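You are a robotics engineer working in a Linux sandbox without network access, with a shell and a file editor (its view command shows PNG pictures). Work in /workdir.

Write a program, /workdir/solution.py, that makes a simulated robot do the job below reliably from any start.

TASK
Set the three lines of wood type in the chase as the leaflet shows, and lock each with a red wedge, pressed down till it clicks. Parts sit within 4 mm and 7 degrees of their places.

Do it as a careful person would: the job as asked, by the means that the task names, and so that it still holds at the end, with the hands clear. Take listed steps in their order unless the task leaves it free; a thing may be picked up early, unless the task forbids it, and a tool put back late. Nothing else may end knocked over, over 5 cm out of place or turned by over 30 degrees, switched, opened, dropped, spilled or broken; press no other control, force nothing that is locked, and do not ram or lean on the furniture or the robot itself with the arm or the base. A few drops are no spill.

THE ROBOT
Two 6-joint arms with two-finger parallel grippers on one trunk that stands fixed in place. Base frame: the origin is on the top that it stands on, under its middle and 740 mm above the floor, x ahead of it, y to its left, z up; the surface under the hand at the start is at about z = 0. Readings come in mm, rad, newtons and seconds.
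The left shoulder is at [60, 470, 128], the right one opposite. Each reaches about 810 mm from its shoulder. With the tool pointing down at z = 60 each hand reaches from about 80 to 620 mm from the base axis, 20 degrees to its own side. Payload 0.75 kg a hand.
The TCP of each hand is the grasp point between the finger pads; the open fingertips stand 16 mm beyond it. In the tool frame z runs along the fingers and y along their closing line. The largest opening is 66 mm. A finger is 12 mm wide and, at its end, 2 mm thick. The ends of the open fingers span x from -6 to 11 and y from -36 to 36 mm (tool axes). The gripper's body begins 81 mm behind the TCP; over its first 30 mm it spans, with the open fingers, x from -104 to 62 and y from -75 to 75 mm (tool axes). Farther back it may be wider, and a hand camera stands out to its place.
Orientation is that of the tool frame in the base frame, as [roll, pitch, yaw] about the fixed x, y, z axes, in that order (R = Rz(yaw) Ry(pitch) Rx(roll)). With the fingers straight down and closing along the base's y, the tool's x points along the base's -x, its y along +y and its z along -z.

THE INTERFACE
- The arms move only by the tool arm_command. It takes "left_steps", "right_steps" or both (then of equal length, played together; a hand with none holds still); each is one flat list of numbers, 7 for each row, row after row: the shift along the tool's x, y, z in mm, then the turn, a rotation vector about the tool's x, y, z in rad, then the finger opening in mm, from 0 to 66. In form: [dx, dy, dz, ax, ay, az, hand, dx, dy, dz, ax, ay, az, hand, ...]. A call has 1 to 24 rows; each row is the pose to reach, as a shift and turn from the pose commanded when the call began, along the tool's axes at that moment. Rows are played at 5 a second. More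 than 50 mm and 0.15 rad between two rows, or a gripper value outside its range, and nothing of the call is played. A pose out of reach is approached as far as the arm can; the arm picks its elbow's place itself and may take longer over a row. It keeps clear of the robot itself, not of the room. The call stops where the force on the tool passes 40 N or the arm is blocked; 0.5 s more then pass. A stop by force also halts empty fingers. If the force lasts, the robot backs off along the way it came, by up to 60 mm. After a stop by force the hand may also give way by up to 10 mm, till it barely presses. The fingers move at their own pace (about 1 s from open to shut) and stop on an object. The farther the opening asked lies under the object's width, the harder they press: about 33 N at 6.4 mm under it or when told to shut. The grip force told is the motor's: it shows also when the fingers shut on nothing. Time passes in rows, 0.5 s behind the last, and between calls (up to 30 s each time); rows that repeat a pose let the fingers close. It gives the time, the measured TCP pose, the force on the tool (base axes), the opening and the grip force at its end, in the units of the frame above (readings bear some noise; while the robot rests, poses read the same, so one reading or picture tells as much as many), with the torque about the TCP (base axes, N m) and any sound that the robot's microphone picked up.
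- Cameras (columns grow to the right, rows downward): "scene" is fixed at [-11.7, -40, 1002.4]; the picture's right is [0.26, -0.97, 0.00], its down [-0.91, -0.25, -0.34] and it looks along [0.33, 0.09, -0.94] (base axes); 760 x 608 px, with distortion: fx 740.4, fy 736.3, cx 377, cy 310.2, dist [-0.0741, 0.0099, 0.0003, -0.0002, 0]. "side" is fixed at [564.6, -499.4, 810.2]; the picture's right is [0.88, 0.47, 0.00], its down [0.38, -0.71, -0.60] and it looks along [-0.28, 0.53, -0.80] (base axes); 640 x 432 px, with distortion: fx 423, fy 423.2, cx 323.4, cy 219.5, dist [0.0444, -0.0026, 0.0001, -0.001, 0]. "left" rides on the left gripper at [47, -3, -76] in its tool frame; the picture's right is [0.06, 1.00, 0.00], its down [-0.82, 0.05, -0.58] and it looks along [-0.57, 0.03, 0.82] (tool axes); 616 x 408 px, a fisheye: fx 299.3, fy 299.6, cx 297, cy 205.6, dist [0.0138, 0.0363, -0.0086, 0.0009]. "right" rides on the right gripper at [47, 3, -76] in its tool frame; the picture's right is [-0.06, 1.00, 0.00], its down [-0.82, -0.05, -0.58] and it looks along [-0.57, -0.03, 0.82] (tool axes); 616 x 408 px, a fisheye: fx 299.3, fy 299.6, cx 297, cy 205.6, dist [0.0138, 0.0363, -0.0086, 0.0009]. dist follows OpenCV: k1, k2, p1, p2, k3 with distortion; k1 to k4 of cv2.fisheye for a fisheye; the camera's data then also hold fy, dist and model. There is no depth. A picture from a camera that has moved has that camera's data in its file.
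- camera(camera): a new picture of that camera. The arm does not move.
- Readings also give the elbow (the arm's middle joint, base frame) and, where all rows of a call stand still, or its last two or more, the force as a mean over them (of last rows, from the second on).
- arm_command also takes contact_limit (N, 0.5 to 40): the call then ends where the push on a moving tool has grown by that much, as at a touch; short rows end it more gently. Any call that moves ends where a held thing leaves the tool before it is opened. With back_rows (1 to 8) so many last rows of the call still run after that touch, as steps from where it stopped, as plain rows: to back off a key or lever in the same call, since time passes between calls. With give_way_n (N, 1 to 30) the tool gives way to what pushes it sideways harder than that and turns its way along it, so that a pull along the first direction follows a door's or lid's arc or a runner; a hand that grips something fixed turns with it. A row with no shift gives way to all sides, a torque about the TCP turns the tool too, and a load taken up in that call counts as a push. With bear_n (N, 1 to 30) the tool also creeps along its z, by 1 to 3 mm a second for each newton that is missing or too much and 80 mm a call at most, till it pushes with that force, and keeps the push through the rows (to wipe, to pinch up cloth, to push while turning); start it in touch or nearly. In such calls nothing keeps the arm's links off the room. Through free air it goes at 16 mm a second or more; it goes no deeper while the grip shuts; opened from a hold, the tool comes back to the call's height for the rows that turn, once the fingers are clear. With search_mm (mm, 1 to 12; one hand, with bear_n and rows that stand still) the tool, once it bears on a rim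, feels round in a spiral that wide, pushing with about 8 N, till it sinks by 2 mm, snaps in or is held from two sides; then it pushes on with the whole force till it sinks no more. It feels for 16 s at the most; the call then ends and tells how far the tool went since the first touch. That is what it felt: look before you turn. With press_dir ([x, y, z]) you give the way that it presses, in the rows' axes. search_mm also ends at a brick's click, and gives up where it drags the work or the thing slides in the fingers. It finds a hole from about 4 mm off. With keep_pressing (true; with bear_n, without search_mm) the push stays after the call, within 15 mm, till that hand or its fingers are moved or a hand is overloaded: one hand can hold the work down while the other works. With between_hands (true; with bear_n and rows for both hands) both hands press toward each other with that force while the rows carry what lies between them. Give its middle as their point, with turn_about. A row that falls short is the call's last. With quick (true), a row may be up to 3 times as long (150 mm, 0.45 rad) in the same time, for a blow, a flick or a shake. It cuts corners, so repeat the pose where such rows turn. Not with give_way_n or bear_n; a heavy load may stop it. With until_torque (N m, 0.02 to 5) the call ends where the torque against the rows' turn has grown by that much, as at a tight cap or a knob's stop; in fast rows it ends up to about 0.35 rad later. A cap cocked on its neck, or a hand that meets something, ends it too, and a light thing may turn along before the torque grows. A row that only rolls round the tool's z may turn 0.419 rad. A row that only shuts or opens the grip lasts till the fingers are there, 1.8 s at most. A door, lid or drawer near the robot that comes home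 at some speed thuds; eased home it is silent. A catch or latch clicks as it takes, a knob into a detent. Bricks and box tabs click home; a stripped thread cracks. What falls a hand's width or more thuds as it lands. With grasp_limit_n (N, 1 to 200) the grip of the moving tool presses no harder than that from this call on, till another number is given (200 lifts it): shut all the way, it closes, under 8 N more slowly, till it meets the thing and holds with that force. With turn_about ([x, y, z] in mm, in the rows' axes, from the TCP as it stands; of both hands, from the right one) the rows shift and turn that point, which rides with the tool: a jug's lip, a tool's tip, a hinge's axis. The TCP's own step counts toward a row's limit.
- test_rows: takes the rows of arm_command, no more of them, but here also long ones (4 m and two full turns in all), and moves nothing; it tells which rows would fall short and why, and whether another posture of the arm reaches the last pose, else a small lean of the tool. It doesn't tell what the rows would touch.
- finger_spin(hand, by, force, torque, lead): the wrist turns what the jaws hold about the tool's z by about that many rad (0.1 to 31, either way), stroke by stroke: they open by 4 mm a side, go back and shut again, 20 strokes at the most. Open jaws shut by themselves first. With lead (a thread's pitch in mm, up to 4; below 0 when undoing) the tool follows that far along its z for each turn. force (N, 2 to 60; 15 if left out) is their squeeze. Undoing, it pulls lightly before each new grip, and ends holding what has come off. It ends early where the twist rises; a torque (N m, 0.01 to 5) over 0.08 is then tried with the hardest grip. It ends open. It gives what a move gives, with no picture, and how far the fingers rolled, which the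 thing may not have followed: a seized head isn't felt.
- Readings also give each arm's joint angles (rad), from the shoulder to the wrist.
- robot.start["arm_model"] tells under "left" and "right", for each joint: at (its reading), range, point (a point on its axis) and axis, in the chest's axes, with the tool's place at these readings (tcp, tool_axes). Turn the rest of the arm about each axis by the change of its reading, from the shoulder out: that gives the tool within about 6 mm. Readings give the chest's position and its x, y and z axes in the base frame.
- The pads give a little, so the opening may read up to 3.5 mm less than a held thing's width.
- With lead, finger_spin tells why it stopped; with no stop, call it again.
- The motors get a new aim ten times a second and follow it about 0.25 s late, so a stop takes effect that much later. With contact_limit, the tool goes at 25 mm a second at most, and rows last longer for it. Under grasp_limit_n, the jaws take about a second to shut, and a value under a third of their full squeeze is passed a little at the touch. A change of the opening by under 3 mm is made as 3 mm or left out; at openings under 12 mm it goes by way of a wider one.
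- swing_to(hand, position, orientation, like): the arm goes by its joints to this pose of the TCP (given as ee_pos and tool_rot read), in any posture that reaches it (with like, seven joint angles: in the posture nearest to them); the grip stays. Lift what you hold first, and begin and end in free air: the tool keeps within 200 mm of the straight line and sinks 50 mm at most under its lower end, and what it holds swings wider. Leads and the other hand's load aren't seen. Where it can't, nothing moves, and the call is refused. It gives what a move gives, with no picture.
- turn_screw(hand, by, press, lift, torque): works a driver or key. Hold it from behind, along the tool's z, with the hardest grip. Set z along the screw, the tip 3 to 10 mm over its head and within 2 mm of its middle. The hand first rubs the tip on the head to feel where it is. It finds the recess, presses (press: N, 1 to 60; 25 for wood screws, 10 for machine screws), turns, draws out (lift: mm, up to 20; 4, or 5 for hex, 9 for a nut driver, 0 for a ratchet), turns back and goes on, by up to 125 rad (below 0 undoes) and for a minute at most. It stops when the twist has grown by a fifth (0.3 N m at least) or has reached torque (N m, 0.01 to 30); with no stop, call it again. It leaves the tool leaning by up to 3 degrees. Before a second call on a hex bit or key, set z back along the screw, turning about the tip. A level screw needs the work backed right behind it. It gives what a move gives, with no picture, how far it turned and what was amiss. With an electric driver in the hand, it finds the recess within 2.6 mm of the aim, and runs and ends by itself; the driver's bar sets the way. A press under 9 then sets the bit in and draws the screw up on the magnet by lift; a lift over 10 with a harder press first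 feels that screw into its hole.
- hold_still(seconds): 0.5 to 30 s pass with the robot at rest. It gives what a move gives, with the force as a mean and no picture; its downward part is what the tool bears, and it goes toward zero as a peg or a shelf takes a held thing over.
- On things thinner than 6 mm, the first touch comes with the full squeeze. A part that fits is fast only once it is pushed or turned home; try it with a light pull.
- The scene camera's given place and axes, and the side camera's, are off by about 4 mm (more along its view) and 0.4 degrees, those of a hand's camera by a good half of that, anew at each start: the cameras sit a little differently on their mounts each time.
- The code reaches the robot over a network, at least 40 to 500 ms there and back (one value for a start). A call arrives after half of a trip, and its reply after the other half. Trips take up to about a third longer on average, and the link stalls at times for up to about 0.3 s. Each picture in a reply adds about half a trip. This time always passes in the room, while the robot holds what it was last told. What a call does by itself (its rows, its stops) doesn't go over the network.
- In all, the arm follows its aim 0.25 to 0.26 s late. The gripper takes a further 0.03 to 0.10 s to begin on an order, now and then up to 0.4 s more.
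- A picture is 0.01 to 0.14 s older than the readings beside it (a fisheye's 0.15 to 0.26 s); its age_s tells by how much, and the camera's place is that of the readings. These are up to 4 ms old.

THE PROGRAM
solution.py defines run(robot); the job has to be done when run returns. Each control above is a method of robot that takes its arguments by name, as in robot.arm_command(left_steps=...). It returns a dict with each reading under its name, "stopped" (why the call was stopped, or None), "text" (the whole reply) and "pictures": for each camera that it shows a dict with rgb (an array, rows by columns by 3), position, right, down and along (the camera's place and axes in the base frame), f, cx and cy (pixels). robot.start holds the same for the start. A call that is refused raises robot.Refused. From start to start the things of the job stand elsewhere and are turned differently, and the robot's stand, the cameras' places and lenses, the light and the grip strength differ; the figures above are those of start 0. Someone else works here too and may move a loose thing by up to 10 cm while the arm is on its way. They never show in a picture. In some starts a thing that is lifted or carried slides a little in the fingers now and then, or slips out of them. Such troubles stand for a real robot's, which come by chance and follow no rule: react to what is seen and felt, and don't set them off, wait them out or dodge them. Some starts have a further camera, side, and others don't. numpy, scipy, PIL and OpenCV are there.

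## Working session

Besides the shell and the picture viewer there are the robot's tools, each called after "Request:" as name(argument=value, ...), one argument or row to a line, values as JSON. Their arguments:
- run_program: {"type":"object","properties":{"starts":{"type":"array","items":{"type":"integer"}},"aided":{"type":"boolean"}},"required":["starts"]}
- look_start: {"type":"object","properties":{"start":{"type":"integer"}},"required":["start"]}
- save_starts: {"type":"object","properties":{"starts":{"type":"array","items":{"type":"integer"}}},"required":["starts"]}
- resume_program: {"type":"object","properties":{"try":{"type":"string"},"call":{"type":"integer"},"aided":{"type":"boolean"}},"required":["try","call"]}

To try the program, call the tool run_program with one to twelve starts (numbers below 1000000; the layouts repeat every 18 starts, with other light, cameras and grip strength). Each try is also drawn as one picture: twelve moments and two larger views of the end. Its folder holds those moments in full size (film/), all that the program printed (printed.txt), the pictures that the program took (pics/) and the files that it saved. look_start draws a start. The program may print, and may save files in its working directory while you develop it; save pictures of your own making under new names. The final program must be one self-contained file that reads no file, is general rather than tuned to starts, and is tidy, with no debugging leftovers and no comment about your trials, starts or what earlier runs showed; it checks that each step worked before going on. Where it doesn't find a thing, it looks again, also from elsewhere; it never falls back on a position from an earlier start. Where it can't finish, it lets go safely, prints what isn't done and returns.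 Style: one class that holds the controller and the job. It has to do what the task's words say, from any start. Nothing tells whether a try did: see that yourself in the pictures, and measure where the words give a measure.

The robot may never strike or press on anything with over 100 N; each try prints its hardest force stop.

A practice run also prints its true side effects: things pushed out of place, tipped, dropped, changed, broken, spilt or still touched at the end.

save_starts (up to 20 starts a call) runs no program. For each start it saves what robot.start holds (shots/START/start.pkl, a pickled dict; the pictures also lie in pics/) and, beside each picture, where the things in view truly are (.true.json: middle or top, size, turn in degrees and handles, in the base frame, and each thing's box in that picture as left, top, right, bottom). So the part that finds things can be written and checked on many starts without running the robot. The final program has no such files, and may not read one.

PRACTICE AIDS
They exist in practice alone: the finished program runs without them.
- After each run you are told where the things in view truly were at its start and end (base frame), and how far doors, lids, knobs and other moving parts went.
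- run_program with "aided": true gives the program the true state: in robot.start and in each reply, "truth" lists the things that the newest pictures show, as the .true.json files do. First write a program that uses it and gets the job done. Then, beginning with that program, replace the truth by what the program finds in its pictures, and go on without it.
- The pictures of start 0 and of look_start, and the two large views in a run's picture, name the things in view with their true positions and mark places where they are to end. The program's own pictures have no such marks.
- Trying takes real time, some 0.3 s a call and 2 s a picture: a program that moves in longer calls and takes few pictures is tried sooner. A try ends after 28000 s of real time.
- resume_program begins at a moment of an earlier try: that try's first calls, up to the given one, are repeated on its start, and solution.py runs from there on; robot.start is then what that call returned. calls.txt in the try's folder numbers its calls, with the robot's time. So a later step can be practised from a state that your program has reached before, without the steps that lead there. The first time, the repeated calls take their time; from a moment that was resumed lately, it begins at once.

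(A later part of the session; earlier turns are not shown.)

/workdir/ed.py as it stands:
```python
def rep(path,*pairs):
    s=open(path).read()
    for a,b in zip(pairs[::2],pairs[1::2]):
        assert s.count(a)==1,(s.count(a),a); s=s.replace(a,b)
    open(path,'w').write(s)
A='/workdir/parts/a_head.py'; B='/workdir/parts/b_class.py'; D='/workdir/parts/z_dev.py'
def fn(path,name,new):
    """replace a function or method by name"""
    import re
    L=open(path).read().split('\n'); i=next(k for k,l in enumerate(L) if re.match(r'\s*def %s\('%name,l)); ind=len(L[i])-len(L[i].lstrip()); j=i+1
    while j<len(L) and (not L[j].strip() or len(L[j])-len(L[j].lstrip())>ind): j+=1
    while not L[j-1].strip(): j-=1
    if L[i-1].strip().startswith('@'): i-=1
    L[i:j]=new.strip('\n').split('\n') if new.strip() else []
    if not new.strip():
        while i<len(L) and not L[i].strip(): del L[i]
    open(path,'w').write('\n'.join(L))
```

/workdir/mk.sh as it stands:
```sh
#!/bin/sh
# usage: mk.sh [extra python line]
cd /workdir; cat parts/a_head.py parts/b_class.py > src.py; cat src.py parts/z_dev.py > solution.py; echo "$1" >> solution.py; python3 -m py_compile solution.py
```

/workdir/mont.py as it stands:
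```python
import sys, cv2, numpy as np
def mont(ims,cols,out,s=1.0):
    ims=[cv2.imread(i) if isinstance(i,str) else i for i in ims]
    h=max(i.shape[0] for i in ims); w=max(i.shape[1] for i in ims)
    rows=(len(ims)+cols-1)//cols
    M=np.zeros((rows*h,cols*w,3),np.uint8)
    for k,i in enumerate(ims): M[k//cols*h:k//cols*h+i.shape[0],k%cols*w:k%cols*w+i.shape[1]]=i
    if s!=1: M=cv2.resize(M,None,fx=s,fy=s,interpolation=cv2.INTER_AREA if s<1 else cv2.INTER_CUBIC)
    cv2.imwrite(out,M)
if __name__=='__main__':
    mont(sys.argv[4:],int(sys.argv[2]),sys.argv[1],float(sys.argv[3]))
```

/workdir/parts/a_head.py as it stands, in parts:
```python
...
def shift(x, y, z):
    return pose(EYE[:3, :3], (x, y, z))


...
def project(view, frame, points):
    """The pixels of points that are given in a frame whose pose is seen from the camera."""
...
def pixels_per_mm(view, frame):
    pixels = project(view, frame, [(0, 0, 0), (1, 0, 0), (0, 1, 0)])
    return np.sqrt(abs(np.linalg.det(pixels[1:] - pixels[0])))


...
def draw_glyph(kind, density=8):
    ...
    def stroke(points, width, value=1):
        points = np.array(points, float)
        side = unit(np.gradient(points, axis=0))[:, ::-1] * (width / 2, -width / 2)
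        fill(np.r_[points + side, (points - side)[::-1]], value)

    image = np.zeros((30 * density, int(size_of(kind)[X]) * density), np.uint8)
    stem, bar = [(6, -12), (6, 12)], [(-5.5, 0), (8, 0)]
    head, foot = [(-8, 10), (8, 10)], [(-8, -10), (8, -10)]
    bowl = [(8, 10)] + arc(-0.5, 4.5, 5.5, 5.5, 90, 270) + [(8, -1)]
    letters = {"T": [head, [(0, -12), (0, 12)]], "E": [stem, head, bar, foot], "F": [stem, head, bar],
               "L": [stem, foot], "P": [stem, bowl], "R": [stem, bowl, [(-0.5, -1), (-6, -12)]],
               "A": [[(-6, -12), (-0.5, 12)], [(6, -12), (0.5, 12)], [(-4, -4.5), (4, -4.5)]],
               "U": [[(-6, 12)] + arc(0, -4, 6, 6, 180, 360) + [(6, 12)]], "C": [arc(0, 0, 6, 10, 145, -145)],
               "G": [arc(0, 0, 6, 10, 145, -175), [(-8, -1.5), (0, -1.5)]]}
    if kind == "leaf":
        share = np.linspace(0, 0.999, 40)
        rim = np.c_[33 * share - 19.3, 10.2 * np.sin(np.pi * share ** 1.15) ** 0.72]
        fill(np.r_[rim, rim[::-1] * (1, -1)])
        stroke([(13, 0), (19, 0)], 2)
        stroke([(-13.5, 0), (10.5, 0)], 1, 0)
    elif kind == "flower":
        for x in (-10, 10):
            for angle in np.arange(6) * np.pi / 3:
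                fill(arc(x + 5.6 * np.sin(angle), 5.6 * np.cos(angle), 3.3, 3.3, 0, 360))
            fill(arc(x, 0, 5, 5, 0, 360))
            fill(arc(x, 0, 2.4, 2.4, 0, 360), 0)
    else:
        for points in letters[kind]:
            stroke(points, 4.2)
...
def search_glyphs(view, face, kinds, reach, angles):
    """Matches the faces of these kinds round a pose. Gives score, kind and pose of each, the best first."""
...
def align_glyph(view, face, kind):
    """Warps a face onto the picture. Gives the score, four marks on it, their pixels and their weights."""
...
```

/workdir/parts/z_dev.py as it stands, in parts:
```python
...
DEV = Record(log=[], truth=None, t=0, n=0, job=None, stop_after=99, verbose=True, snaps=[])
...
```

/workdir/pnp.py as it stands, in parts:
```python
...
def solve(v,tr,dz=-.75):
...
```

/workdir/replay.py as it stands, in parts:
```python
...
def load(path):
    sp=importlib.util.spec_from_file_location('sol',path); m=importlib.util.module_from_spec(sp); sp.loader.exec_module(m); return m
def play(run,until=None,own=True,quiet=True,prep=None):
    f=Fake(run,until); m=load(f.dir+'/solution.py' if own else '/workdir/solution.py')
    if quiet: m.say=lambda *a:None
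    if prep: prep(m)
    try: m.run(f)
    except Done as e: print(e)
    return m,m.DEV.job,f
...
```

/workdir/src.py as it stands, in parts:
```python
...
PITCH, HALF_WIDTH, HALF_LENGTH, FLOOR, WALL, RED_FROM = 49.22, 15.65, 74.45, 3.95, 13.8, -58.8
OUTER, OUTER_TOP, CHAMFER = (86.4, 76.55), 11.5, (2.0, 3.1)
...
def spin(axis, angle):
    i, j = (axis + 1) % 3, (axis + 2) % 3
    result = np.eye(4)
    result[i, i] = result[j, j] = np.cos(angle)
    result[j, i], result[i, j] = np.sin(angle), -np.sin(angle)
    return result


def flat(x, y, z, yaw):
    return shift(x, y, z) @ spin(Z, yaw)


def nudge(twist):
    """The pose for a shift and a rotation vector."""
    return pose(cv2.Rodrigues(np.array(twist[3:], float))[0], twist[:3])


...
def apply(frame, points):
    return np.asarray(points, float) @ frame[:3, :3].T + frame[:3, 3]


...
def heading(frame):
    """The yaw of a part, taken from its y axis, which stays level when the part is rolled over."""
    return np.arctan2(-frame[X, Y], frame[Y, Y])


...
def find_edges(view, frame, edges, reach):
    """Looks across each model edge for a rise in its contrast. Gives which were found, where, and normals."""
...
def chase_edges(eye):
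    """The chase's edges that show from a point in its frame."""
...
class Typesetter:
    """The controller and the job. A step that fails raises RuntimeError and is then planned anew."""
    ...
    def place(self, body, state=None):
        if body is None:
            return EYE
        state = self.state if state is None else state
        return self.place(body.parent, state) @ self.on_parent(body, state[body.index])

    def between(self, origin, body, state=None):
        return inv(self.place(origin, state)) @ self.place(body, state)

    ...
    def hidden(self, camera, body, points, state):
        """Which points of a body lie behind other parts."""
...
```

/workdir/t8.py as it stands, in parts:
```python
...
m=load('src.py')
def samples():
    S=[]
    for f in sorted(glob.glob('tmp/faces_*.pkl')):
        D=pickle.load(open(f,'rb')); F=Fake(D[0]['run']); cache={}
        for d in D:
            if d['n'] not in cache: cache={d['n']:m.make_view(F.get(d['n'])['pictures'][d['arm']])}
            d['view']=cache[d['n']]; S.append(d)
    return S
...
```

View /workdir/tmp/a.png

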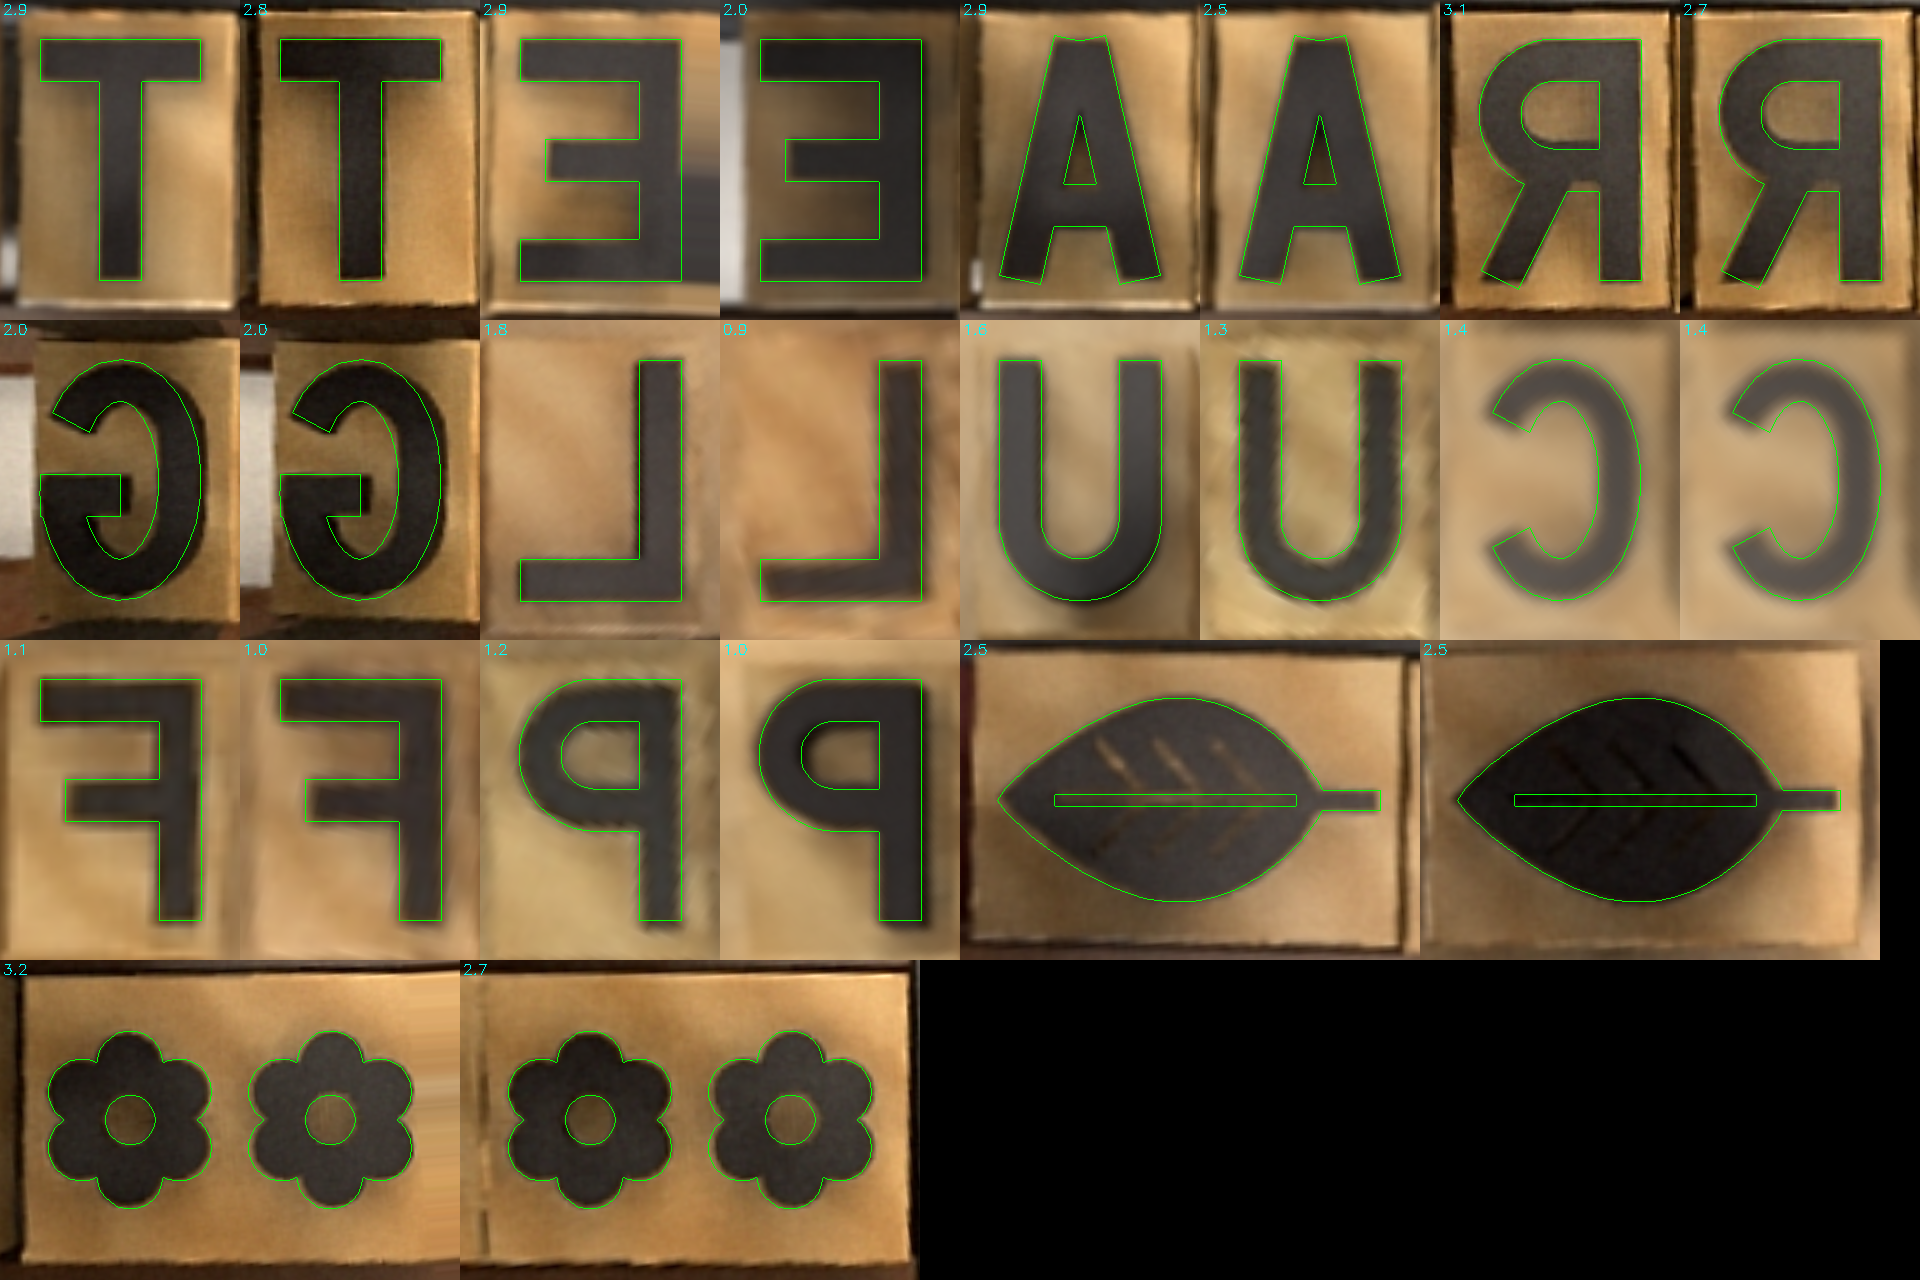

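```bash
cd /workdir && python3 - <<'EOF'
from ed import *
rep(A,'[(-8, -1.5), (0, -1.5)]]}','[(-8, -1.5), (0.6, -1.5)]]}','        stroke([(-13.5, 0), (10.5, 0)], 1, 0)\n','')
EOF
./mk.sh; cat > t9.py <<'EOF'
import numpy as np,cv2,sys
from t8 import *
S=[d for d in samples() if d['seen']>1]
def feat(v,name):
    r,g,b=np.moveaxis(v.image,-1,0)
    if name=='grey': return .7*r+.3*g
    if name=='chroma': return 100+200*(r-b)/(r+b+20)
    if name=='chroma2': return 100+200*(r-b)/(r+b+50)
    if name=='mix': return 100+200*(r-b)/(r+b+20)+25*np.log(r+10)
for name in sys.argv[1:]:
    R=[]
    for d in S[::2]:
        v=d['view']; v.grey=feat(v,name).astype(np.float32)
        ms=m.search_glyphs(v,d['face'],m.GLYPHS,8,np.arange(36)*np.pi/18)
        sc={k:(m.align_glyph(v,f,k).score,s,f) for s,k,f in ms[:4]}
        if d['kind'] not in sc: print('  lost',d['run'],d['n'],d['kind'],[(k,round(s,2)) for s,k,f in ms[:3]]); continue
        t=sc.pop(d['kind']); k=max(sc,key=lambda k:sc[k][0])
        a=m.align_glyph(v,d['face'],d['kind']); e=(m.project(v,d['face']@m.shift(0,0,-m.FACE),a.points)-a.pixels)/m.pixels_per_mm(v,d['face'])
        R.append((t[0],t[1],t[0]-sc[k][0],np.sqrt((e**2).mean())))
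        if t[0]<.8 or t[0]-sc[k][0]<0.02: print('  ',d['run'],d['n'],d['kind'],d['held'],'%.2f %.2f'%t[:2],k,'%.2f'%sc[k][0])
    print(name,len(R)); print(np.percentile(R,[0,2,10,50,90],axis=0).round(3))
EOF
export OMP_NUM_THREADS=1 OPENBLAS_NUM_THREADS=1; (python3 t9.py grey chroma > tmp/o1 & python3 t9.py chroma2 mix > tmp/o2; wait); cat tmp/o1 tmp/o2
```

```text
   007_start2 123 A True 0.74 0.74 leaf 0.00
   007_start2 126 A True 0.73 0.73 leaf 0.00
  lost 007_start2 142 R [('A', 0.65), ('leaf', 0.64), ('F', 0.64)]
   007_start3 83 T True 0.00 0.78 L 0.00
   007_start3 99 E True 0.63 0.71 F 0.60
   007_start3 102 E True 0.61 0.67 F 0.64
   007_start3 142 R True 0.72 0.70 P 0.67
   007_start3 144 R True 0.70 0.67 P 0.67
   007_start3 182 flower True 0.75 0.80 P 0.60
   007_start3 209 G False 0.75 0.73 C 0.65
grey 157
[[ 0.     0.671 -0.031  0.028]
 [ 0.703  0.712  0.032  0.04 ]
 [ 0.876  0.83   0.109  0.068]
 [ 0.957  0.946  0.188  0.149]
 [ 0.982  0.973  0.361  0.39 ]]
   007_start2 21 T False 0.00 0.74 P 0.48
   007_start2 25 E False 0.69 0.68 P 0.49
   007_start2 33 E False 0.55 0.56 F 0.62
   007_start2 35 E False 0.76 0.73 F 0.73
   007_start2 41 R False 0.77 0.76 P 0.62
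   007_start2 46 P False 0.65 0.63 R 0.64
   007_start2 55 F False 0.66 0.69 P 0.64
   007_start2 57 F False 0.75 0.75 P 0.69
   007_start2 63 G False 0.66 0.70 C 0.61
   007_start2 65 T False 0.00 0.72 F 0.65
   007_start2 65 G False 0.45 0.52 P 0.53
  lost 007_start2 67 E [('L', 0.55), ('F', 0.53), ('P', 0.42)]
   007_start2 67 R False 0.74 0.66 P 0.00
   007_start2 69 L False 0.00 0.60 C 0.00
   007_start2 142 T False 0.80 0.68 L 0.00
  lost 007_start3 33 E [('L', 0.64), ('F', 0.58), ('T', 0.54)]
   007_start3 33 E False 0.79 0.78 F 0.61
   007_start3 35 E False 0.53 0.56 F 0.00
   007_start3 50 flower False 0.67 0.70 L 0.00
   007_start3 59 E False 0.72 0.72 P 0.68
   007_start3 65 G False 0.66 0.65 P 0.69
   007_start3 71 L False 0.00 0.53 F 0.00
   007_start3 94 P False 0.00 0.52 L 0.00
   007_start3 120 T False 0.00 0.85 F 0.60
   007_start3 227 P False 0.00 0.62 R 0.70
  lost 007_start3 229 R [('A', 0.5), ('T', 0.5), ('F', 0.49)]
   007_start3 229 G False 0.00 0.70 C 0.41
   007_start3 231 leaf False 0.80 0.79 U 0.62
   007_start3 239 E False 0.00 0.56 T 0.00
   007_start3 241 P False 0.59 0.58 F 0.00
  lost 007_start3 243 C [('L', 0.55), ('T', 0.55), ('P', 0.5)]
  lost 007_start3 250 E [('T', 0.6), ('A', 0.54), ('L', 0.49)]
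   007_start3 259 A False 0.00 0.57 L 0.00
   007_start3 259 leaf False 0.00 0.75 C 0.74
   007_start3 261 T False 0.00 0.77 P 0.40
   007_start3 261 G False 0.00 0.55 L 0.00
   007_start3 263 T False 0.00 0.87 F 0.50
  lost 007_start3 271 E [('L', 0.59), ('T', 0.59), ('F', 0.57)]
  lost 007_start3 273 C [('L', 0.58), ('T', 0.5), ('P', 0.48)]
   007_start3 287 P False 0.00 0.63 R 0.69
   007_start3 289 R False 0.00 0.51 T 0.00
   007_start3 289 G False 0.00 0.70 C 0.34
   007_start3 291 leaf False 0.79 0.78 C 0.68
   007_start3 299 P False 0.79 0.68 F 0.75
  lost 007_start3 301 E [('T', 0.6), ('L', 0.58), ('F', 0.58)]
  lost 007_start3 303 C [('L', 0.57), ('T', 0.51), ('P', 0.49)]
chroma 149
[[ 0.     0.506 -0.744  0.22 ]
 [ 0.     0.531 -0.655  0.258]
 [ 0.     0.659  0.     0.343]
 [ 0.893  0.874  0.167  0.82 ]
 [ 0.942  0.944  0.883  1.922]]
   007_start2 21 T False 0.00 0.88 F 0.42
   007_start2 33 E False 0.79 0.75 F 0.63
   007_start2 41 R False 0.87 0.84 P 0.86
   007_start2 65 T False 0.00 0.84 L 0.78
   007_start2 65 G False 0.73 0.74 C 0.70
   007_start2 67 E False 0.00 0.54 L 0.00
   007_start2 69 L False 0.00 0.78 C 0.70
  lost 007_start3 33 E [('L', 0.63), ('F', 0.59), ('T', 0.59)]
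  lost 007_start3 35 E [('F', 0.7), ('T', 0.66), ('L', 0.64)]
   007_start3 50 flower False 0.80 0.81 L 0.67
   007_start3 65 G False 0.76 0.75 C 0.75
   007_start3 71 L False 0.00 0.66 F 0.00
   007_start3 94 P False 0.00 0.53 L 0.00
   007_start3 229 R False 0.00 0.58 P 0.00
   007_start3 229 G False 0.54 0.76 C 0.49
   007_start3 239 E False 0.00 0.70 F 0.74
   007_start3 241 P False 0.69 0.65 F 0.00
   007_start3 243 C False 0.00 0.63 L 0.00
  lost 007_start3 250 E [('T', 0.66), ('L', 0.61), ('A', 0.57)]
   007_start3 259 A False 0.00 0.75 L 0.00
   007_start3 261 G False 0.00 0.64 L 0.00
  lost 007_start3 271 E [('T', 0.6), ('A', 0.58), ('L', 0.57)]
   007_start3 273 C False 0.00 0.60 L 0.00
   007_start3 289 R False 0.00 0.59 P 0.00
   007_start3 289 G False 0.44 0.75 C 0.44
  lost 007_start3 301 E [('T', 0.62), ('L', 0.58), ('F', 0.57)]
   007_start3 303 C False 0.00 0.58 A 0.00
chroma2 153
[[ 0.     0.531 -0.785  0.182]
 [ 0.     0.581 -0.403  0.209]
 [ 0.571  0.751  0.006  0.284]
 [ 0.93   0.911  0.169  0.655]
 [ 0.961  0.962  0.924  1.463]]
   007_start2 41 R False 0.90 0.88 P 0.90
   007_start2 65 T False 0.00 0.92 L 0.85
   007_start2 67 E False 0.00 0.72 L 0.67
   007_start3 33 E False 0.70 0.67 L 0.00
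   007_start3 35 E False 0.78 0.74 L 0.69
   007_start3 94 P False 0.74 0.59 L 0.00
mix 158
[[ 0.     0.587 -0.852  0.164]
 [ 0.743  0.747  0.058  0.188]
 [ 0.873  0.863  0.099  0.249]
 [ 0.954  0.943  0.182  0.497]
 [ 0.975  0.975  0.925  0.979]]
```

```bash
cd /workdir && cat > t10.py <<'EOF'
import numpy as np,cv2,glob,json
def ab(im):
    im=im.astype(np.float32); H,W=im.shape[:2]; out=[]
    L=np.log(cv2.GaussianBlur(im,(0,0),1.0)+15); y,x=np.indices((H,W)).astype(np.float32); x-=(W-1)/2; y-=(H-1)/2
    ok=(np.hypot(x,y)<280)
    def rad(a): gy,gx=np.gradient(a); return (gx*x+gy*y)/np.maximum(np.hypot(x,y),1)
    G=rad(L[...,1]); 
    for c in (0,2):
        best=[]
        ss=np.arange(-.008,.0081,.001)
        for s in ss:
            C=cv2.warpAffine(L[...,c],np.float32([[1+s,0,-s*(W-1)/2],[0,1+s,-s*(H-1)/2]]),(W,H),flags=cv2.INTER_CUBIC|cv2.WARP_INVERSE_MAP,borderMode=cv2.BORDER_REPLICATE)
            C=rad(C); best.append((C*G)[ok].sum()/np.sqrt((C*C)[ok].sum()))
        i=int(np.clip(np.argmax(best),1,len(ss)-2)); a,b,c_=best[i-1:i+2]; out.append(ss[i]+.0005*(a-c_)/(a-2*b+c_))
    return np.round(np.array(out)*1e3,1)
for s in range(0,18,2):
    print(s,[(n,ab(cv2.imread(glob.glob(f'shots/{s}/pics/*_{n}.png')[0])[...,::-1]).tolist()) for n in ('left','right','scene')])
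for f in sorted(glob.glob('runs/007_start3/pics/*right.png'))[:8]: print(ab(cv2.imread(f)[...,::-1]))
EOF
python3 t10.py; cat runs/007_start3/printed.txt | cut -c1-330 | grep -v "move \|travel" | sed -n '14,36p;60,105p'
```

```text
0 [('left', [-0.1, 0.0]), ('right', [-0.1, 0.1]), ('scene', [-0.0, 0.0])]
2 [('left', [-0.0, 0.0]), ('right', [-0.1, 0.1]), ('scene', [-0.1, 0.0])]
4 [('left', [-0.0, 0.0]), ('right', [-0.0, 0.1]), ('scene', [-0.0, -0.0])]
6 [('left', [-0.2, 0.1]), ('right', [-0.0, 0.0]), ('scene', [-0.0, 0.0])]
8 [('left', [-0.1, 0.1]), ('right', [-0.1, 0.1]), ('scene', [0.0, 0.0])]
10 [('left', [-0.1, 0.1]), ('right', [-0.0, 0.1]), ('scene', [-0.1, -0.0])]
12 [('left', [-0.0, 0.1]), ('right', [-0.0, 0.0]), ('scene', [-0.0, 0.0])]
14 [('left', [-0.1, 0.1]), ('right', [-0.0, 0.0]), ('scene', [-0.0, 0.0])]
16 [('left', [-0.1, 0.0]), ('right', [-0.0, 0.1]), ('scene', [0.0, -0.0])]
[0.1 0.1]
[ 0.2 -0.1]
[0. 0.]
[-0.1  0. ]
[-0.1 -0.1]
[-0.   0.1]
[-0.1  0.1]
[-0.  -0.1]
[29 68s]     look r  wAER miss: dtool [-1.5 -4.  -0.4  0.4  0.1  0.4] 
[31 72s]     look r  PREUC miss: dtool [ 0.8 -0.5 -0.8  0.2  0.3  0.2] 
[33 77s]     look r  fEREUC miss: dtool [-0.1  0.6  2.7 -0.   0.1  0.2] 
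[35 81s]     look r  fEC miss: dtool [-0.   0.3  0.9 -0.1  0.1  0.2] 
[35 81s] map flower[-1.1 -0.1 -6.5  0.1]4L P@[ 360. -240.   12.]4L wedge@[ 457. -225.   10.]4 A[ 0.4 -1.1 -6.   0.4]4L T[ 0.3 -1.5 -5.2  0.5]1 E[-1.  -3.2 -5.5 -1.5]3 R[-0.1 -1.9 -6.4 -0.3]3L E@[ 362. -412.   12.]3L U[-2.  -1.2 -6.4 -0.7]2L C[-1.1 -1.2 -6.3 -0.5]3L
[36 81s]     look l   miss: dtool [ 1.8  0.4  0.9  0.3 -0.3 -0. ] 
[39 91s]     look l chase  miss: dtool [4.  3.6 1.6 1.1 0.1 0.4] 
[41 95s]     look l chase  miss: dtool [0.5 0.2 0.6 0.1 0.4 0.2] 
[44 102s]     look l chase  miss: dtool [ 0.   0.1 -0.6  0.4  0.1 -0.1] 
[47 111s]     look l chase  miss:w dtool [ 0.5  0.4 -0.6  0.2  0.   0.1] 
[50 119s]     look l chase fP miss: dtool [-0.5 -0.4  0.6  0.5 -0.2  0.6] 
[50 119s] calibrated left fingers 4 mount [ 0.6  2.4 -2. ] off [ 19.8  -3.9   4.3 -27.6  -0.6  30. ]
[53 128s]     look l  wlAE miss: dtool [ 0.5  0.3  0.1  0.  -0.1  0. ] 
[55 131s]     look l  wlAEwRL miss: dtool [ 0.7  0.1 -1.1  0.1 -0.2 -0.1] 
[57 135s]     look l  wEwREF miss: dtool [ 0.  -0.  -0.5 -0.1 -0.   0. ] 
[59 140s]     look l  wREGT miss: dtool [-0.1  0.4  0.2  0.1 -0.   0.1] 
[61 144s]     look l  EGT miss: dtool [-0.4 -0.3 -0.1  0.2 -0.1  0.1] 
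[63 149s]     look l   miss: dtool [-0.4  0.  -0.2  0.1  0.   0. ] 
[65 154s]     look l  wREGT miss: dtool [-2.   0.3 -0.4 -0.2 -0.   0.1] 
[67 158s]     look l  wLF miss: dtool [ 0.3  0.9 -0.3 -0.   0.1 -0. ] 
[69 164s]     look l  lAL miss: dtool [ 0.3 -0.2  0.5 -0.2  0.   0. ] 
[71 169s]     look l  lL miss: dtool [ 0.2 -0.2  0.9 -0.2  0.1 -0.1] 
[71 169s] map flower[-0.9 -0.4 -6.5  0.3]4L P@[ 360. -240.   12.]4L wedge@[ 457. -224.   10.]4 A[ 0.4 -1.1 -5.9  0.4]4L T[ 0.4 -1.5 -5.   0.6]1 E[-0.5 -3.1 -5.5 -1.4]3 R[ 0.2 -1.8 -6.4 -0.2]3L E@[ 363. -412.   12.]3L U[-1.5 -1.4 -6.4 -0.6]2L C[-0.8 -1.3 -6.3 -0.4]3L wedge@[292. 108.  10.]3 leaf[-0.2  1.5 -0.4 -0.2]4L A[-0.8  0.4
[134 277s]     look r chase wATE miss: dtool [ 0.  -0.5 -0.4  0.  -0.1 -0.1] 
[134 277s]   placed A [ 0.3 -0.4 -0.5  0.5  0.3  0.9] True chase [395.9 -65.4] -86.1
[134 277s] FILL 1 R
[134 277s]   pick right R [ 428. -354.   12.] up 1.0 lean 0
[137 286s]     look r  wER miss: dtool [-0.7 -0.1 -0.1 -0.1 -0.1 -0. ] 
[139 290s]   held w 29.0 [ 0.1 -0.  -0.4 -0.  -0.2 -0. ]
[142 298s]     look r chase Aw miss:R dtool [-0.8 -0.2 -0.2 -0.1  0.1  0.1] ('hand', array([ 0., -0.,  0.,  0.,  0.,  0.]))
[144 300s]     look r chase Aw miss:R dtool [-0.9 -0.  -0.4  0.   0.2  0.1] ('hand', array([ 0.,  0.,  0., -0.,  0., -0.]))
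[150 308s]     look r chase AREw miss: dtool [-1.  -0.   0.2  0.1  0.1 -0. ] 
[150 308s]   placed R [-0.6 -0.1 -1.3  0.1 -1.1 -0.3] True chase [396.6 -64.4] -86.0
[150 308s] FILL 1 leaf
[150 308s]   pick left leaf [290. 282.  18.] up 1.0 lean 20
[154 324s]     look l  wlAL miss: dtool [-0.1 -0.6  1.3  0.2  0.  -0.1] 
[158 331s]   held w 29.0 [ 1.1  0.  -1.5 -0.   0.5 -0. ]
[162 347s]     look l chase AR miss:l dtool [-2.5 -1.5 -0.7 -0.2  0.2  0.2] ('hand', array([ 0.,  0.,  0., -0.,  0.,  0.]))
[165 353s]     look l chase R miss:l dtool [-1.3 -0.6 -0.2 -0.   0.1  0.1] ('hand', array([ 0.,  0.,  0.,  0.,  0., -0.]))
[172 363s]     look l chase Rl miss: dtool [-1.7 -0.5 -0.1 -0.1  0.1  0.1] 
[172 363s]   placed leaf [-0.6 -0.1  0.3 -0.4  0.1  0.8] True chase [396.5 -66. ] -85.6
[172 363s] FILL 2 flower
[172 363s]   pick right flower [ 291. -268.   12.] up 1.0 lean 0
[177 378s]     look r  fP miss: dtool [ 0.1 -1.2  0.4  0.4  0.1  0.3] 
[179 383s]   held w 29.0 [-0.4  0.   1.2 -0.  -0.4 -0. ]
[182 394s]     look r chase AE miss:f dtool [-0.7 -0.8 -1.2 -0.2 -0.1 -0.1] ('hand', array([-0., -0.,  0., -0.,  0., -0.]))
[185 397s]     look r chase AE miss:f dtool [-0.4 -0.2 -0.6 -0.1  0.   0. ] ('hand', array([-0.,  0.,  0.,  0., -0., -0.]))
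[194 409s]     look r chase fPAE miss: dtool [-0.6 -0.5 -0.5 -0.1 -0.   0. ] 
[194 409s]   placed flower [-0.9 -0.5  0.3  0.3 -1.1  0. ] True chase [395.4 -66.1] -85.9
[194 409s] FILL 2 G
[194 409s]   pick left G [463. 232.  18.] up 1.0 lean 10
[198 421s]     look l  wG miss: dtool [0.6 0.  1.1 0.  0.1 0. ] 
[200 426s]   held w 29.0 [ 0.2  0.  -0.2 -0.   0.1 -0. ]
[200 426s]   put_down [210.   2.  12.] up 1.0 lean 10
[203 434s]     look l   miss:G dtool [-0.4 -1.3  0.5 -0.1  0.1  0. ] ('hand', array([-0., -0.,  0.,  0.,  0., -0.]))
[209 443s]     look l   miss:G dtool [-0.4 -1.1 -0.3 -0.1  0.2 -0. ] 
[209 443s]    forget G [210.   2.  12.]
[209 443s]    XX put_down the G did not stay where it was put
[209 443s]   search G
[211 446s]     look l  G miss: dtool [-0.4 -1.4 -0.  -0.   0.2 -0.1] 
[211 446s]   pick right G [210.   5.  16.] up 1.0 lean 0
[216 466s]     look r  G miss: dtool [-0.9 -0.7 -0.8 -0.   0.2  0.1] 
[216 466s]    forget G [209.   6.  11.]
[216 466s]    XX pick the G is not where it was
[216 466s]   search G
[220 480s]     look l  G miss: dtool [ 0.2  0.4  0.2  0.  -0.1 -0. ] 
[220 480s]   pick right G [208.   5.  17.] up 1.0 lean 0
[223 492s]     look r chase  miss: dtool [ 0.3 -0.4 -1.   0.2 -0.3  0.3] 
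[223 492s]    XX pick the G is not where it was
```

```bash
cd /workdir && python3 - <<'EOF'
import pickle
L=pickle.load(open('runs/007_start2/log.pkl','rb'))
for t in L[0][2]['truth'][:4]: print(t)
T=[r['truth'] for n,k,r in L if r.get('truth')]
print(len(T),len(L))
for t in T[-1]: print({k:v for k,v in t.items() if k!='box'})
import json,glob
print(json.load(open(glob.glob('shots/2/pics/*scene.true.json')[0])))
EOF
ls runs/007_start2
```

```text
{'name': 'type chase', 'centre': [311.0, 33.0, 7.0], 'size': [174.0, 154.0, 14.0], 'yaw': 94.0, 'tilt': 0, 'foot_top_z': [0.0, 14.0]}
{'name': 'letter t block', 'centre': [421.0, -188.0, 18.0], 'size': [22.0, 30.0, 23.0], 'yaw': -94.0, 'tilt': 0, 'foot_top_z': [6.0, 29.0]}
{'name': 'letter e block', 'centre': [422.0, 380.0, 18.0], 'size': [22.0, 30.0, 23.0], 'yaw': -172.0, 'tilt': 0, 'foot_top_z': [6.0, 29.0]}
{'name': 'letter a block', 'centre': [319.0, -307.0, 18.0], 'size': [22.0, 30.0, 23.0], 'yaw': -87.0, 'tilt': 0, 'foot_top_z': [6.0, 29.0]}
224 224
{'name': 'type chase', 'centre': [311.0, 33.0, 7.0], 'size': [174.0, 154.0, 14.0], 'yaw': 94.0, 'tilt': 0, 'foot_top_z': [0.0, 14.0]}
{'name': 'letter t block', 'centre': [421.0, -188.0, 18.0], 'size': [22.0, 30.0, 23.0], 'yaw': -94.0, 'tilt': 0, 'foot_top_z': [6.0, 29.0]}
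{'name': 'letter e block', 'centre': [422.0, 380.0, 18.0], 'size': [22.0, 30.0, 23.0], 'yaw': -172.0, 'tilt': 0, 'foot_top_z': [6.0, 29.0]}
{'name': 'letter a block', 'centre': [261.0, 49.0, 17.0], 'size': [22.0, 30.0, 23.0], 'yaw': 94.0, 'tilt': 0, 'foot_top_z': [5.0, 28.0]}
{'name': 'letter r block', 'centre': [368.0, 370.0, 18.0], 'size': [22.0, 30.0, 23.0], 'yaw': -138.0, 'tilt': 0, 'foot_top_z': [6.0, 29.0]}
{'name': 'leaf ornament', 'centre': [264.0, -9.0, 17.0], 'size': [44.0, 30.0, 23.0], 'yaw': 94.0, 'tilt': 0, 'foot_top_z': [5.0, 28.0]}
{'name': 'flower ornament', 'centre': [307.0, 86.0, 17.0], 'size': [44.0, 30.0, 23.0], 'yaw': -87.0, 'tilt': 0, 'foot_top_z': [5.0, 28.0]}
{'name': 'letter g block', 'centre': [309.0, 53.0, 17.0], 'size': [22.0, 30.0, 23.0], 'yaw': 93.0, 'tilt': 0, 'foot_top_z': [5.0, 28.0]}
{'name': 'letter l block', 'centre': [281.0, 265.0, 18.0], 'size': [22.0, 30.0, 23.0], 'yaw': -90.0, 'tilt': 0, 'foot_top_z': [6.0, 29.0]}
{'name': 'letter u block', 'centre': [416.0, -129.0, 18.0], 'size': [22.0, 30.0, 23.0], 'yaw': -90.0, 'tilt': 0, 'foot_top_z': [6.0, 29.0]}
{'name': 'letter e block', 'centre': [378.0, -287.0, 18.0], 'size': [22.0, 30.0, 23.0], 'yaw': -53.0, 'tilt': 0, 'foot_top_z': [6.0, 29.0]}
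{'name': 'letter c block', 'centre': [427.0, -298.0, 18.0], 'size': [22.0, 30.0, 23.0], 'yaw': -81.0, 'tilt': 0, 'foot_top_z': [6.0, 29.0]}
{'name': 'letter r block', 'centre': [262.0, 27.0, 17.0], 'size': [22.0, 30.0, 23.0], 'yaw': 95.0, 'tilt': 0, 'foot_top_z': [5.0, 28.0]}
{'name': 'letter e block', 'centre': [258.0, 72.0, 17.0], 'size': [22.0, 30.0, 23.0], 'yaw': 94.0, 'tilt': 0, 'foot_top_z': [5.0, 28.0]}
{'name': 'letter a block', 'centre': [458.0, 260.0, 18.0], 'size': [22.0, 30.0, 23.0], 'yaw': -47.0, 'tilt': 0, 'foot_top_z': [6.0, 29.0]}
{'name': 'letter t block', 'centre': [257.0, 94.0, 17.0], 'size': [22.0, 30.0, 23.0], 'yaw': 94.0, 'tilt': 0, 'foot_top_z': [5.0, 28.0]}
{'time_s': 0.0, 'things': [{'name': 'type chase', 'centre': [311.0, 33.0, 7.0], 'size': [174.0, 154.0, 14.0], 'yaw': 94.0, 'tilt': 0, 'foot_top_z': [0.0, 14.0], 'box': [343, 250, 482, 377]}, {'name': 'letter t block', 'centre': [421.0, -188.0, 18.0], 'size': [22.0, 30.0, 23.0], 'yaw': -94.0, 'tilt': 0, 'foot_top_z': [6.0, 29.0], 'box': [562, 301, 583, 316]}, {'name': 'letter e block', 'centre': [422.0, 380.0, 18.0], 'size': [22.0, 30.0, 23.0], 'yaw': -172.0, 'tilt': 0, 'foot_top_z': [6.0, 29.0], 'box': [234, 163, 253, 182]}, {'name': 'letter a block', 'centre': [319.0, -307.0, 18.0], 'size': [22.0, 30.0, 23.0], 'yaw': -87.0, 'tilt': 0, 'foot_top_z': [6.0, 29.0], 'box': [615, 379, 639, 406]}, {'name': 'letter r block', 'centre': [368.0, 370.0, 18.0], 'size': [22.0, 30.0, 23.0], 'yaw': -138.0, 'tilt': 0, 'foot_top_z': [6.0, 29.0], 'box': [224, 189, 247, 211]}, {'name': 'leaf ornament', 'centre': [288.0, 380.0, 18.0], 'size': [44.0, 30.0, 23.0], 'yaw': -5.0, 'tilt': 0, 'foot_top_z': [6.0, 29.0], 'box': [190, 221, 224, 257]}, {'name': 'flower ornament', 'centre': [368.0, -222.0, 18.0], 'size': [44.0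, 30.0, 23.0], 'yaw': 66.0, 'tilt': 0, 'foot_top_z': [6.0, 29.0], 'box': [564, 323, 603, 359]}, {'name': 'letter g block', 'centre': [369.0, 202.0, 18.0], 'size': [22.0, 30.0, 23.0], 'yaw': -162.0, 'tilt': 0, 'foot_top_z': [6.0, 29.0], 'box': [320, 228, 340, 247]}, {'name': 'letter l block', 'centre': [281.0, 265.0, 18.0], 'size': [22.0, 30.0, 23.0], 'yaw': -90.0, 'tilt': 0, 'foot_top_z': [6.0, 29.0], 'box': [258, 257, 281, 283]}, {'name': 'letter u block', 'centre': [416.0, -129.0, 18.0], 'size': [22.0, 30.0, 23.0], 'yaw': -90.0, 'tilt': 0, 'foot_top_z': [6.0, 29.0], 'box': [526, 278, 547, 303]}, {'name': 'letter e block', 'centre': [378.0, -287.0, 18.0], 'size': [22.0, 30.0, 23.0], 'yaw': -53.0, 'tilt': 0, 'foot_top_z': [6.0, 29.0], 'box': [614, 342, 633, 364]}, {'name': 'letter c block', 'centre': [427.0, -298.0, 18.0], 'size': [22.0, 30.0, 23.0], 'yaw': -81.0, 'tilt': 0, 'foot_top_z': [6.0, 29.0]}, {'name': 'letter r block', 'centre': [271.0, -136.0, 18.0], 'size': [22.0, 30.0, 23.0], 'yaw': -83.0, 'tilt': 0, 'foot_top_z': [6.0, 29.0], 'box': [498, 364, 520, 389]}, {'name': 'letter e block', 'centre': [226.0, 159.0, 12.0], 'size': [22.0, 30.0, 23.0], 'yaw': -116.0, 'tilt': 0, 'foot_top_z': [0.0, 23.0], 'box': [303, 314, 329, 340]}, {'name': 'letter a block', 'centre': [458.0, 260.0, 18.0], 'size': [22.0, 30.0, 23.0], 'yaw': -47.0, 'tilt': 0, 'foot_top_z': [6.0, 29.0], 'box': [311, 173, 329, 192]}, {'name': 'letter t block', 'centre': [369.0, 271.0, 18.0], 'size': [22.0, 30.0, 23.0], 'yaw': -88.0, 'tilt': 0, 'foot_top_z': [6.0, 29.0], 'box': [280, 209, 302, 235]}]}
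calls.txt
film
film.png
log.pkl
pics
printed.txt
solution.py
```

```bash
cd /workdir && cat > ba0.py <<'EOF'
"""dump sights of the calibration+survey phase: python3 ba0.py RUN"""
import sys,numpy as np,pickle
from replay import play,load
new=load('/workdir/src.py')
run=sys.argv[1]; out=[]; 
class Stop(BaseException): pass
def prep(m):
    f=m.Typesetter.look
    def g(self,arm,**k):
        v=f(self,arm,**k); d=dict(n=m.DEV.n,arm=arm.name,cam=self.place(arm.camera),chase=self.place(self.chase),glyphs=[],edges=None,view=v)
        for p in self.parts:
            if p.kind!='wedge' and p.sighted:
                face=self.between(arm.camera,p)@m.shift(0,0,m.FACE); a=new.align_glyph(v,face,p.kind)
                if a.score>.85: d['glyphs'].append((id(p),p.kind,self.place(p),a.pixels,a.weights))
        if self.chase.sighted:
            F=self.between(arm.camera,self.chase); E=m.chase_edges(m.inv(F)[:3,3]); ok,px,nr=m.find_edges(v,F,E,3); ok&=~self.hidden(arm.camera,self.chase,E[:,:3],self.state)
            d['edges']=(ok,px,nr)
        d['view']=dict(focal=v.focal,centre=v.centre,dist=v.dist,fisheye=v.fisheye); out.append(d); return v
    m.Typesetter.look=g
    def stop(self,slot):
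        pickle.dump((out,self.robot.start['truth']),open(f'tmp/ba_{run}.pkl','wb')); raise Stop
    m.Typesetter.fill=stop
try: play(run,None,True,True,prep)
except Stop: print(run,len(out))
EOF
cat > ba1.py <<'EOF'
import sys,numpy as np,pickle,glob
from replay import load
from scipy.optimize import least_squares
from scipy.sparse import lil_matrix
m=load('src.py'); np.set_printoptions(precision=2,suppress=True,linewidth=200)
names='PITCH HALF_WIDTH HALF_LENGTH FLOOR WALL RED_FROM OUTER_TOP'.split()
g0=np.array([getattr(m,n) for n in names]+list(m.OUTER)+list(m.CHAMFER))
x0=list(g0); kinds={k:len(g0)+5*i for i,k in enumerate(m.GLYPHS)}; x0+=[0]*5*len(kinds); terms=[]
def add(v): i=len(x0); x0.extend(v); return np.arange(i,i+len(v))
def setg(g):
    for n,v in zip(names,g): setattr(m,n,v)
    m.OUTER=tuple(g[7:9]); m.CHAMFER=tuple(g[9:11])
terms.append((np.arange(11),lambda g:(g-g0)/np.r_[[2]*9,.5,.5],'prior'))
for k,i in kinds.items(): terms.append((np.arange(i,i+5),lambda a:a/[.05,.05,.01,.3,.3],'prior'))
marks=np.array([(8.0,0,0),(-8,0,0),(0,8,0),(0,-8,0)])
for f in sorted(glob.glob('tmp/ba_*.pkl')):
    D,truth=pickle.load(open(f,'rb')); t=truth[0]; C=m.flat(*t['centre'][:2],0,np.radians(t['yaw'])); ic=add([0,0,0]); terms.append((ic,lambda a:a/[.3,.3,.005],'truth')); P={}
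    for d in D:
        if len(d['glyphs'])<3 and d['edges'] is None: continue
        v=m.Record(**d['view']); G=C@m.inv(d['chase']); cam=G@d['cam']; icam=add([0]*6); terms.append((icam,lambda a:a/[20,20,20,.1,.1,.1],'prior'))
        for pid,kind,F,px,W in d['glyphs']:
            if pid not in P:
                F=G@F; ts=[t for t in truth if norm_(F[:2,3]-t['centre'][:2])<10] if (norm_:=np.linalg.norm) else 0
                if ts: B=m.flat(*ts[0]['centre'][:2],ts[0]['foot_top_z'][0]+11.5,np.radians(ts[0]['yaw'])); B=B if B[:3,0]@F[:3,0]>0 else B@m.spin(2,np.pi); s=[.3,.3,.02,.005]
                else: B=m.flat(*F[:2,3],17.5,m.heading(F)); s=[5,5,5,.1]
                P[pid]=(B,add([0]*4)); terms.append((P[pid][1],lambda a,s=s:a/s,'truth'))
            B,ib=P[pid]
            def r(a,v=v,cam=cam,B=B,px=px,W=W):
                c,b,k=a[:6],a[6:10],a[10:]; pts=m.apply(m.flat(k[3],k[4],m.FACE,k[2]),marks*[1+k[0],1+k[1],1])
                return W@(m.project(v,m.inv(cam@m.nudge(c))@B@m.flat(*b),pts)-px).ravel()
            terms.append((np.r_[icam,ib,kinds[kind]+np.arange(5)],r,'glyph'))
        if d['edges'] is not None:
            ok,px,nr=d['edges']; eye=m.apply(m.inv(C),cam[:3,3]); setg(g0); E0=m.chase_edges(eye)[ok,:3]; dE=[]
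            for j in range(11): setg(g0+1e-4*np.eye(11)[j]); dE.append((m.chase_edges(eye)[ok,:3]-E0)*1e4)
            def r(a,v=v,cam=cam,C=C,px=px[ok],nr=nr[ok],E0=E0,dE=np.array(dE)):
                E=E0+np.tensordot(a[9:]-g0,dE,1)
                return ((m.project(v,m.inv(cam@m.nudge(a[:6]))@C@m.flat(a[6],a[7],0,a[8]),E)-px)*nr).sum(1)/.5
            terms.append((np.r_[icam,ic,np.arange(11)],r,'edge'))
x=np.array(x0,float)
for it in range(7):
    H=np.zeros((len(x),)*2); g=np.zeros(len(x)); st={}
    for idx,f,name in terms:
        r=f(x[idx]); J=np.array([(f(x[idx]+1e-5*e)-r)*1e5 for e in np.eye(len(idx))]).T; w=1/(1+(r/(2 if it>1 else 8))**2) if name in('edge','glyph') else np.ones(len(r))
        H[np.ix_(idx,idx)]+=J.T@(J*w[:,None]); g[idx]+=J.T@(w*r); st.setdefault(name,[]).append(r)
    x-=np.linalg.solve(H,g)
print({k:(len(v),np.median(abs(np.concatenate(v))).round(2)*1.48) for k,v in st.items()}); print('glyph rms',np.array(st['glyph']).std(0))
s=np.sqrt(np.diag(np.linalg.inv(H)))
for i,n in enumerate(names+['OX','OY','C0','C1']): print(n,g0[i],x[i].round(2),s[i].round(2))
for k,i in kinds.items(): print(k,x[i:i+5]*[100,100,57,1,1],s[i:i+5]*[100,100,57,1,1])
EOF
export OMP_NUM_THREADS=1 OPENBLAS_NUM_THREADS=1; (python3 ba0.py 007_start2 & python3 ba0.py 007_start3; wait); python3 ba1.py
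```

```text
007_start2 32
007_start3 32
{'prior': (57, np.float64(0.0592)), 'truth': (37, np.float64(0.19240000000000002)), 'edge': (25, np.float64(0.3256)), 'glyph': (105, np.float64(0.41440000000000005))}
glyph rms [0.35 0.76 0.55 0.32 0.89 0.53]
PITCH 49.22 49.42 0.06
HALF_WIDTH 15.65 15.78 0.02
HALF_LENGTH 74.45 75.28 0.1
FLOOR 3.95 4.36 0.29
WALL 13.8 13.52 0.44
RED_FROM -58.8 -59.26 0.08
OUTER_TOP 11.5 11.39 0.29
OX 86.4 87.25 0.12
OY 76.55 77.2 0.1
C0 2.0 1.66 0.22
C1 3.1 1.99 0.27
T [-1.61 -0.22 -0.27  0.02 -0.2 ] [0.8  0.52 0.25 0.18 0.18]
E [-2.57 -0.72  0.04 -0.04 -0.01] [0.42 0.29 0.21 0.15 0.15]
A [-0.53 -2.    0.41 -0.17 -0.11] [0.59 0.47 0.23 0.17 0.17]
R [-4.05 -2.47 -0.11  0.23  0.12] [0.55 0.5  0.26 0.16 0.16]
G [ 4.58  1.47  0.83  0.01 -0.08] [0.86 0.67 0.42 0.19 0.2 ]
L [ 1.34 -0.9   0.21 -0.12 -0.05] [1.14 0.85 0.36 0.21 0.2 ]
U [-0.6  -1.75 -0.08  0.06  0.18] [0.66 0.75 0.34 0.2  0.22]
C [ 6.24 -0.17  0.01 -0.06  0.04] [1.32 0.8  0.46 0.21 0.21]
F [-2.6  -1.25  0.01  0.   -0.  ] [0.96 0.68 0.56 0.3  0.3 ]
P [-1.79 -5.19  0.   -0.   -0.01] [0.75 0.59 0.56 0.3  0.3 ]
leaf [-0.63  2.24  0.04  0.34 -0.16] [0.7  0.78 0.34 0.21 0.22]
flower [ 3.18 -2.11  0.04  0.1  -0.07] [0.44 0.62 0.25 0.2  0.2 ]
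```

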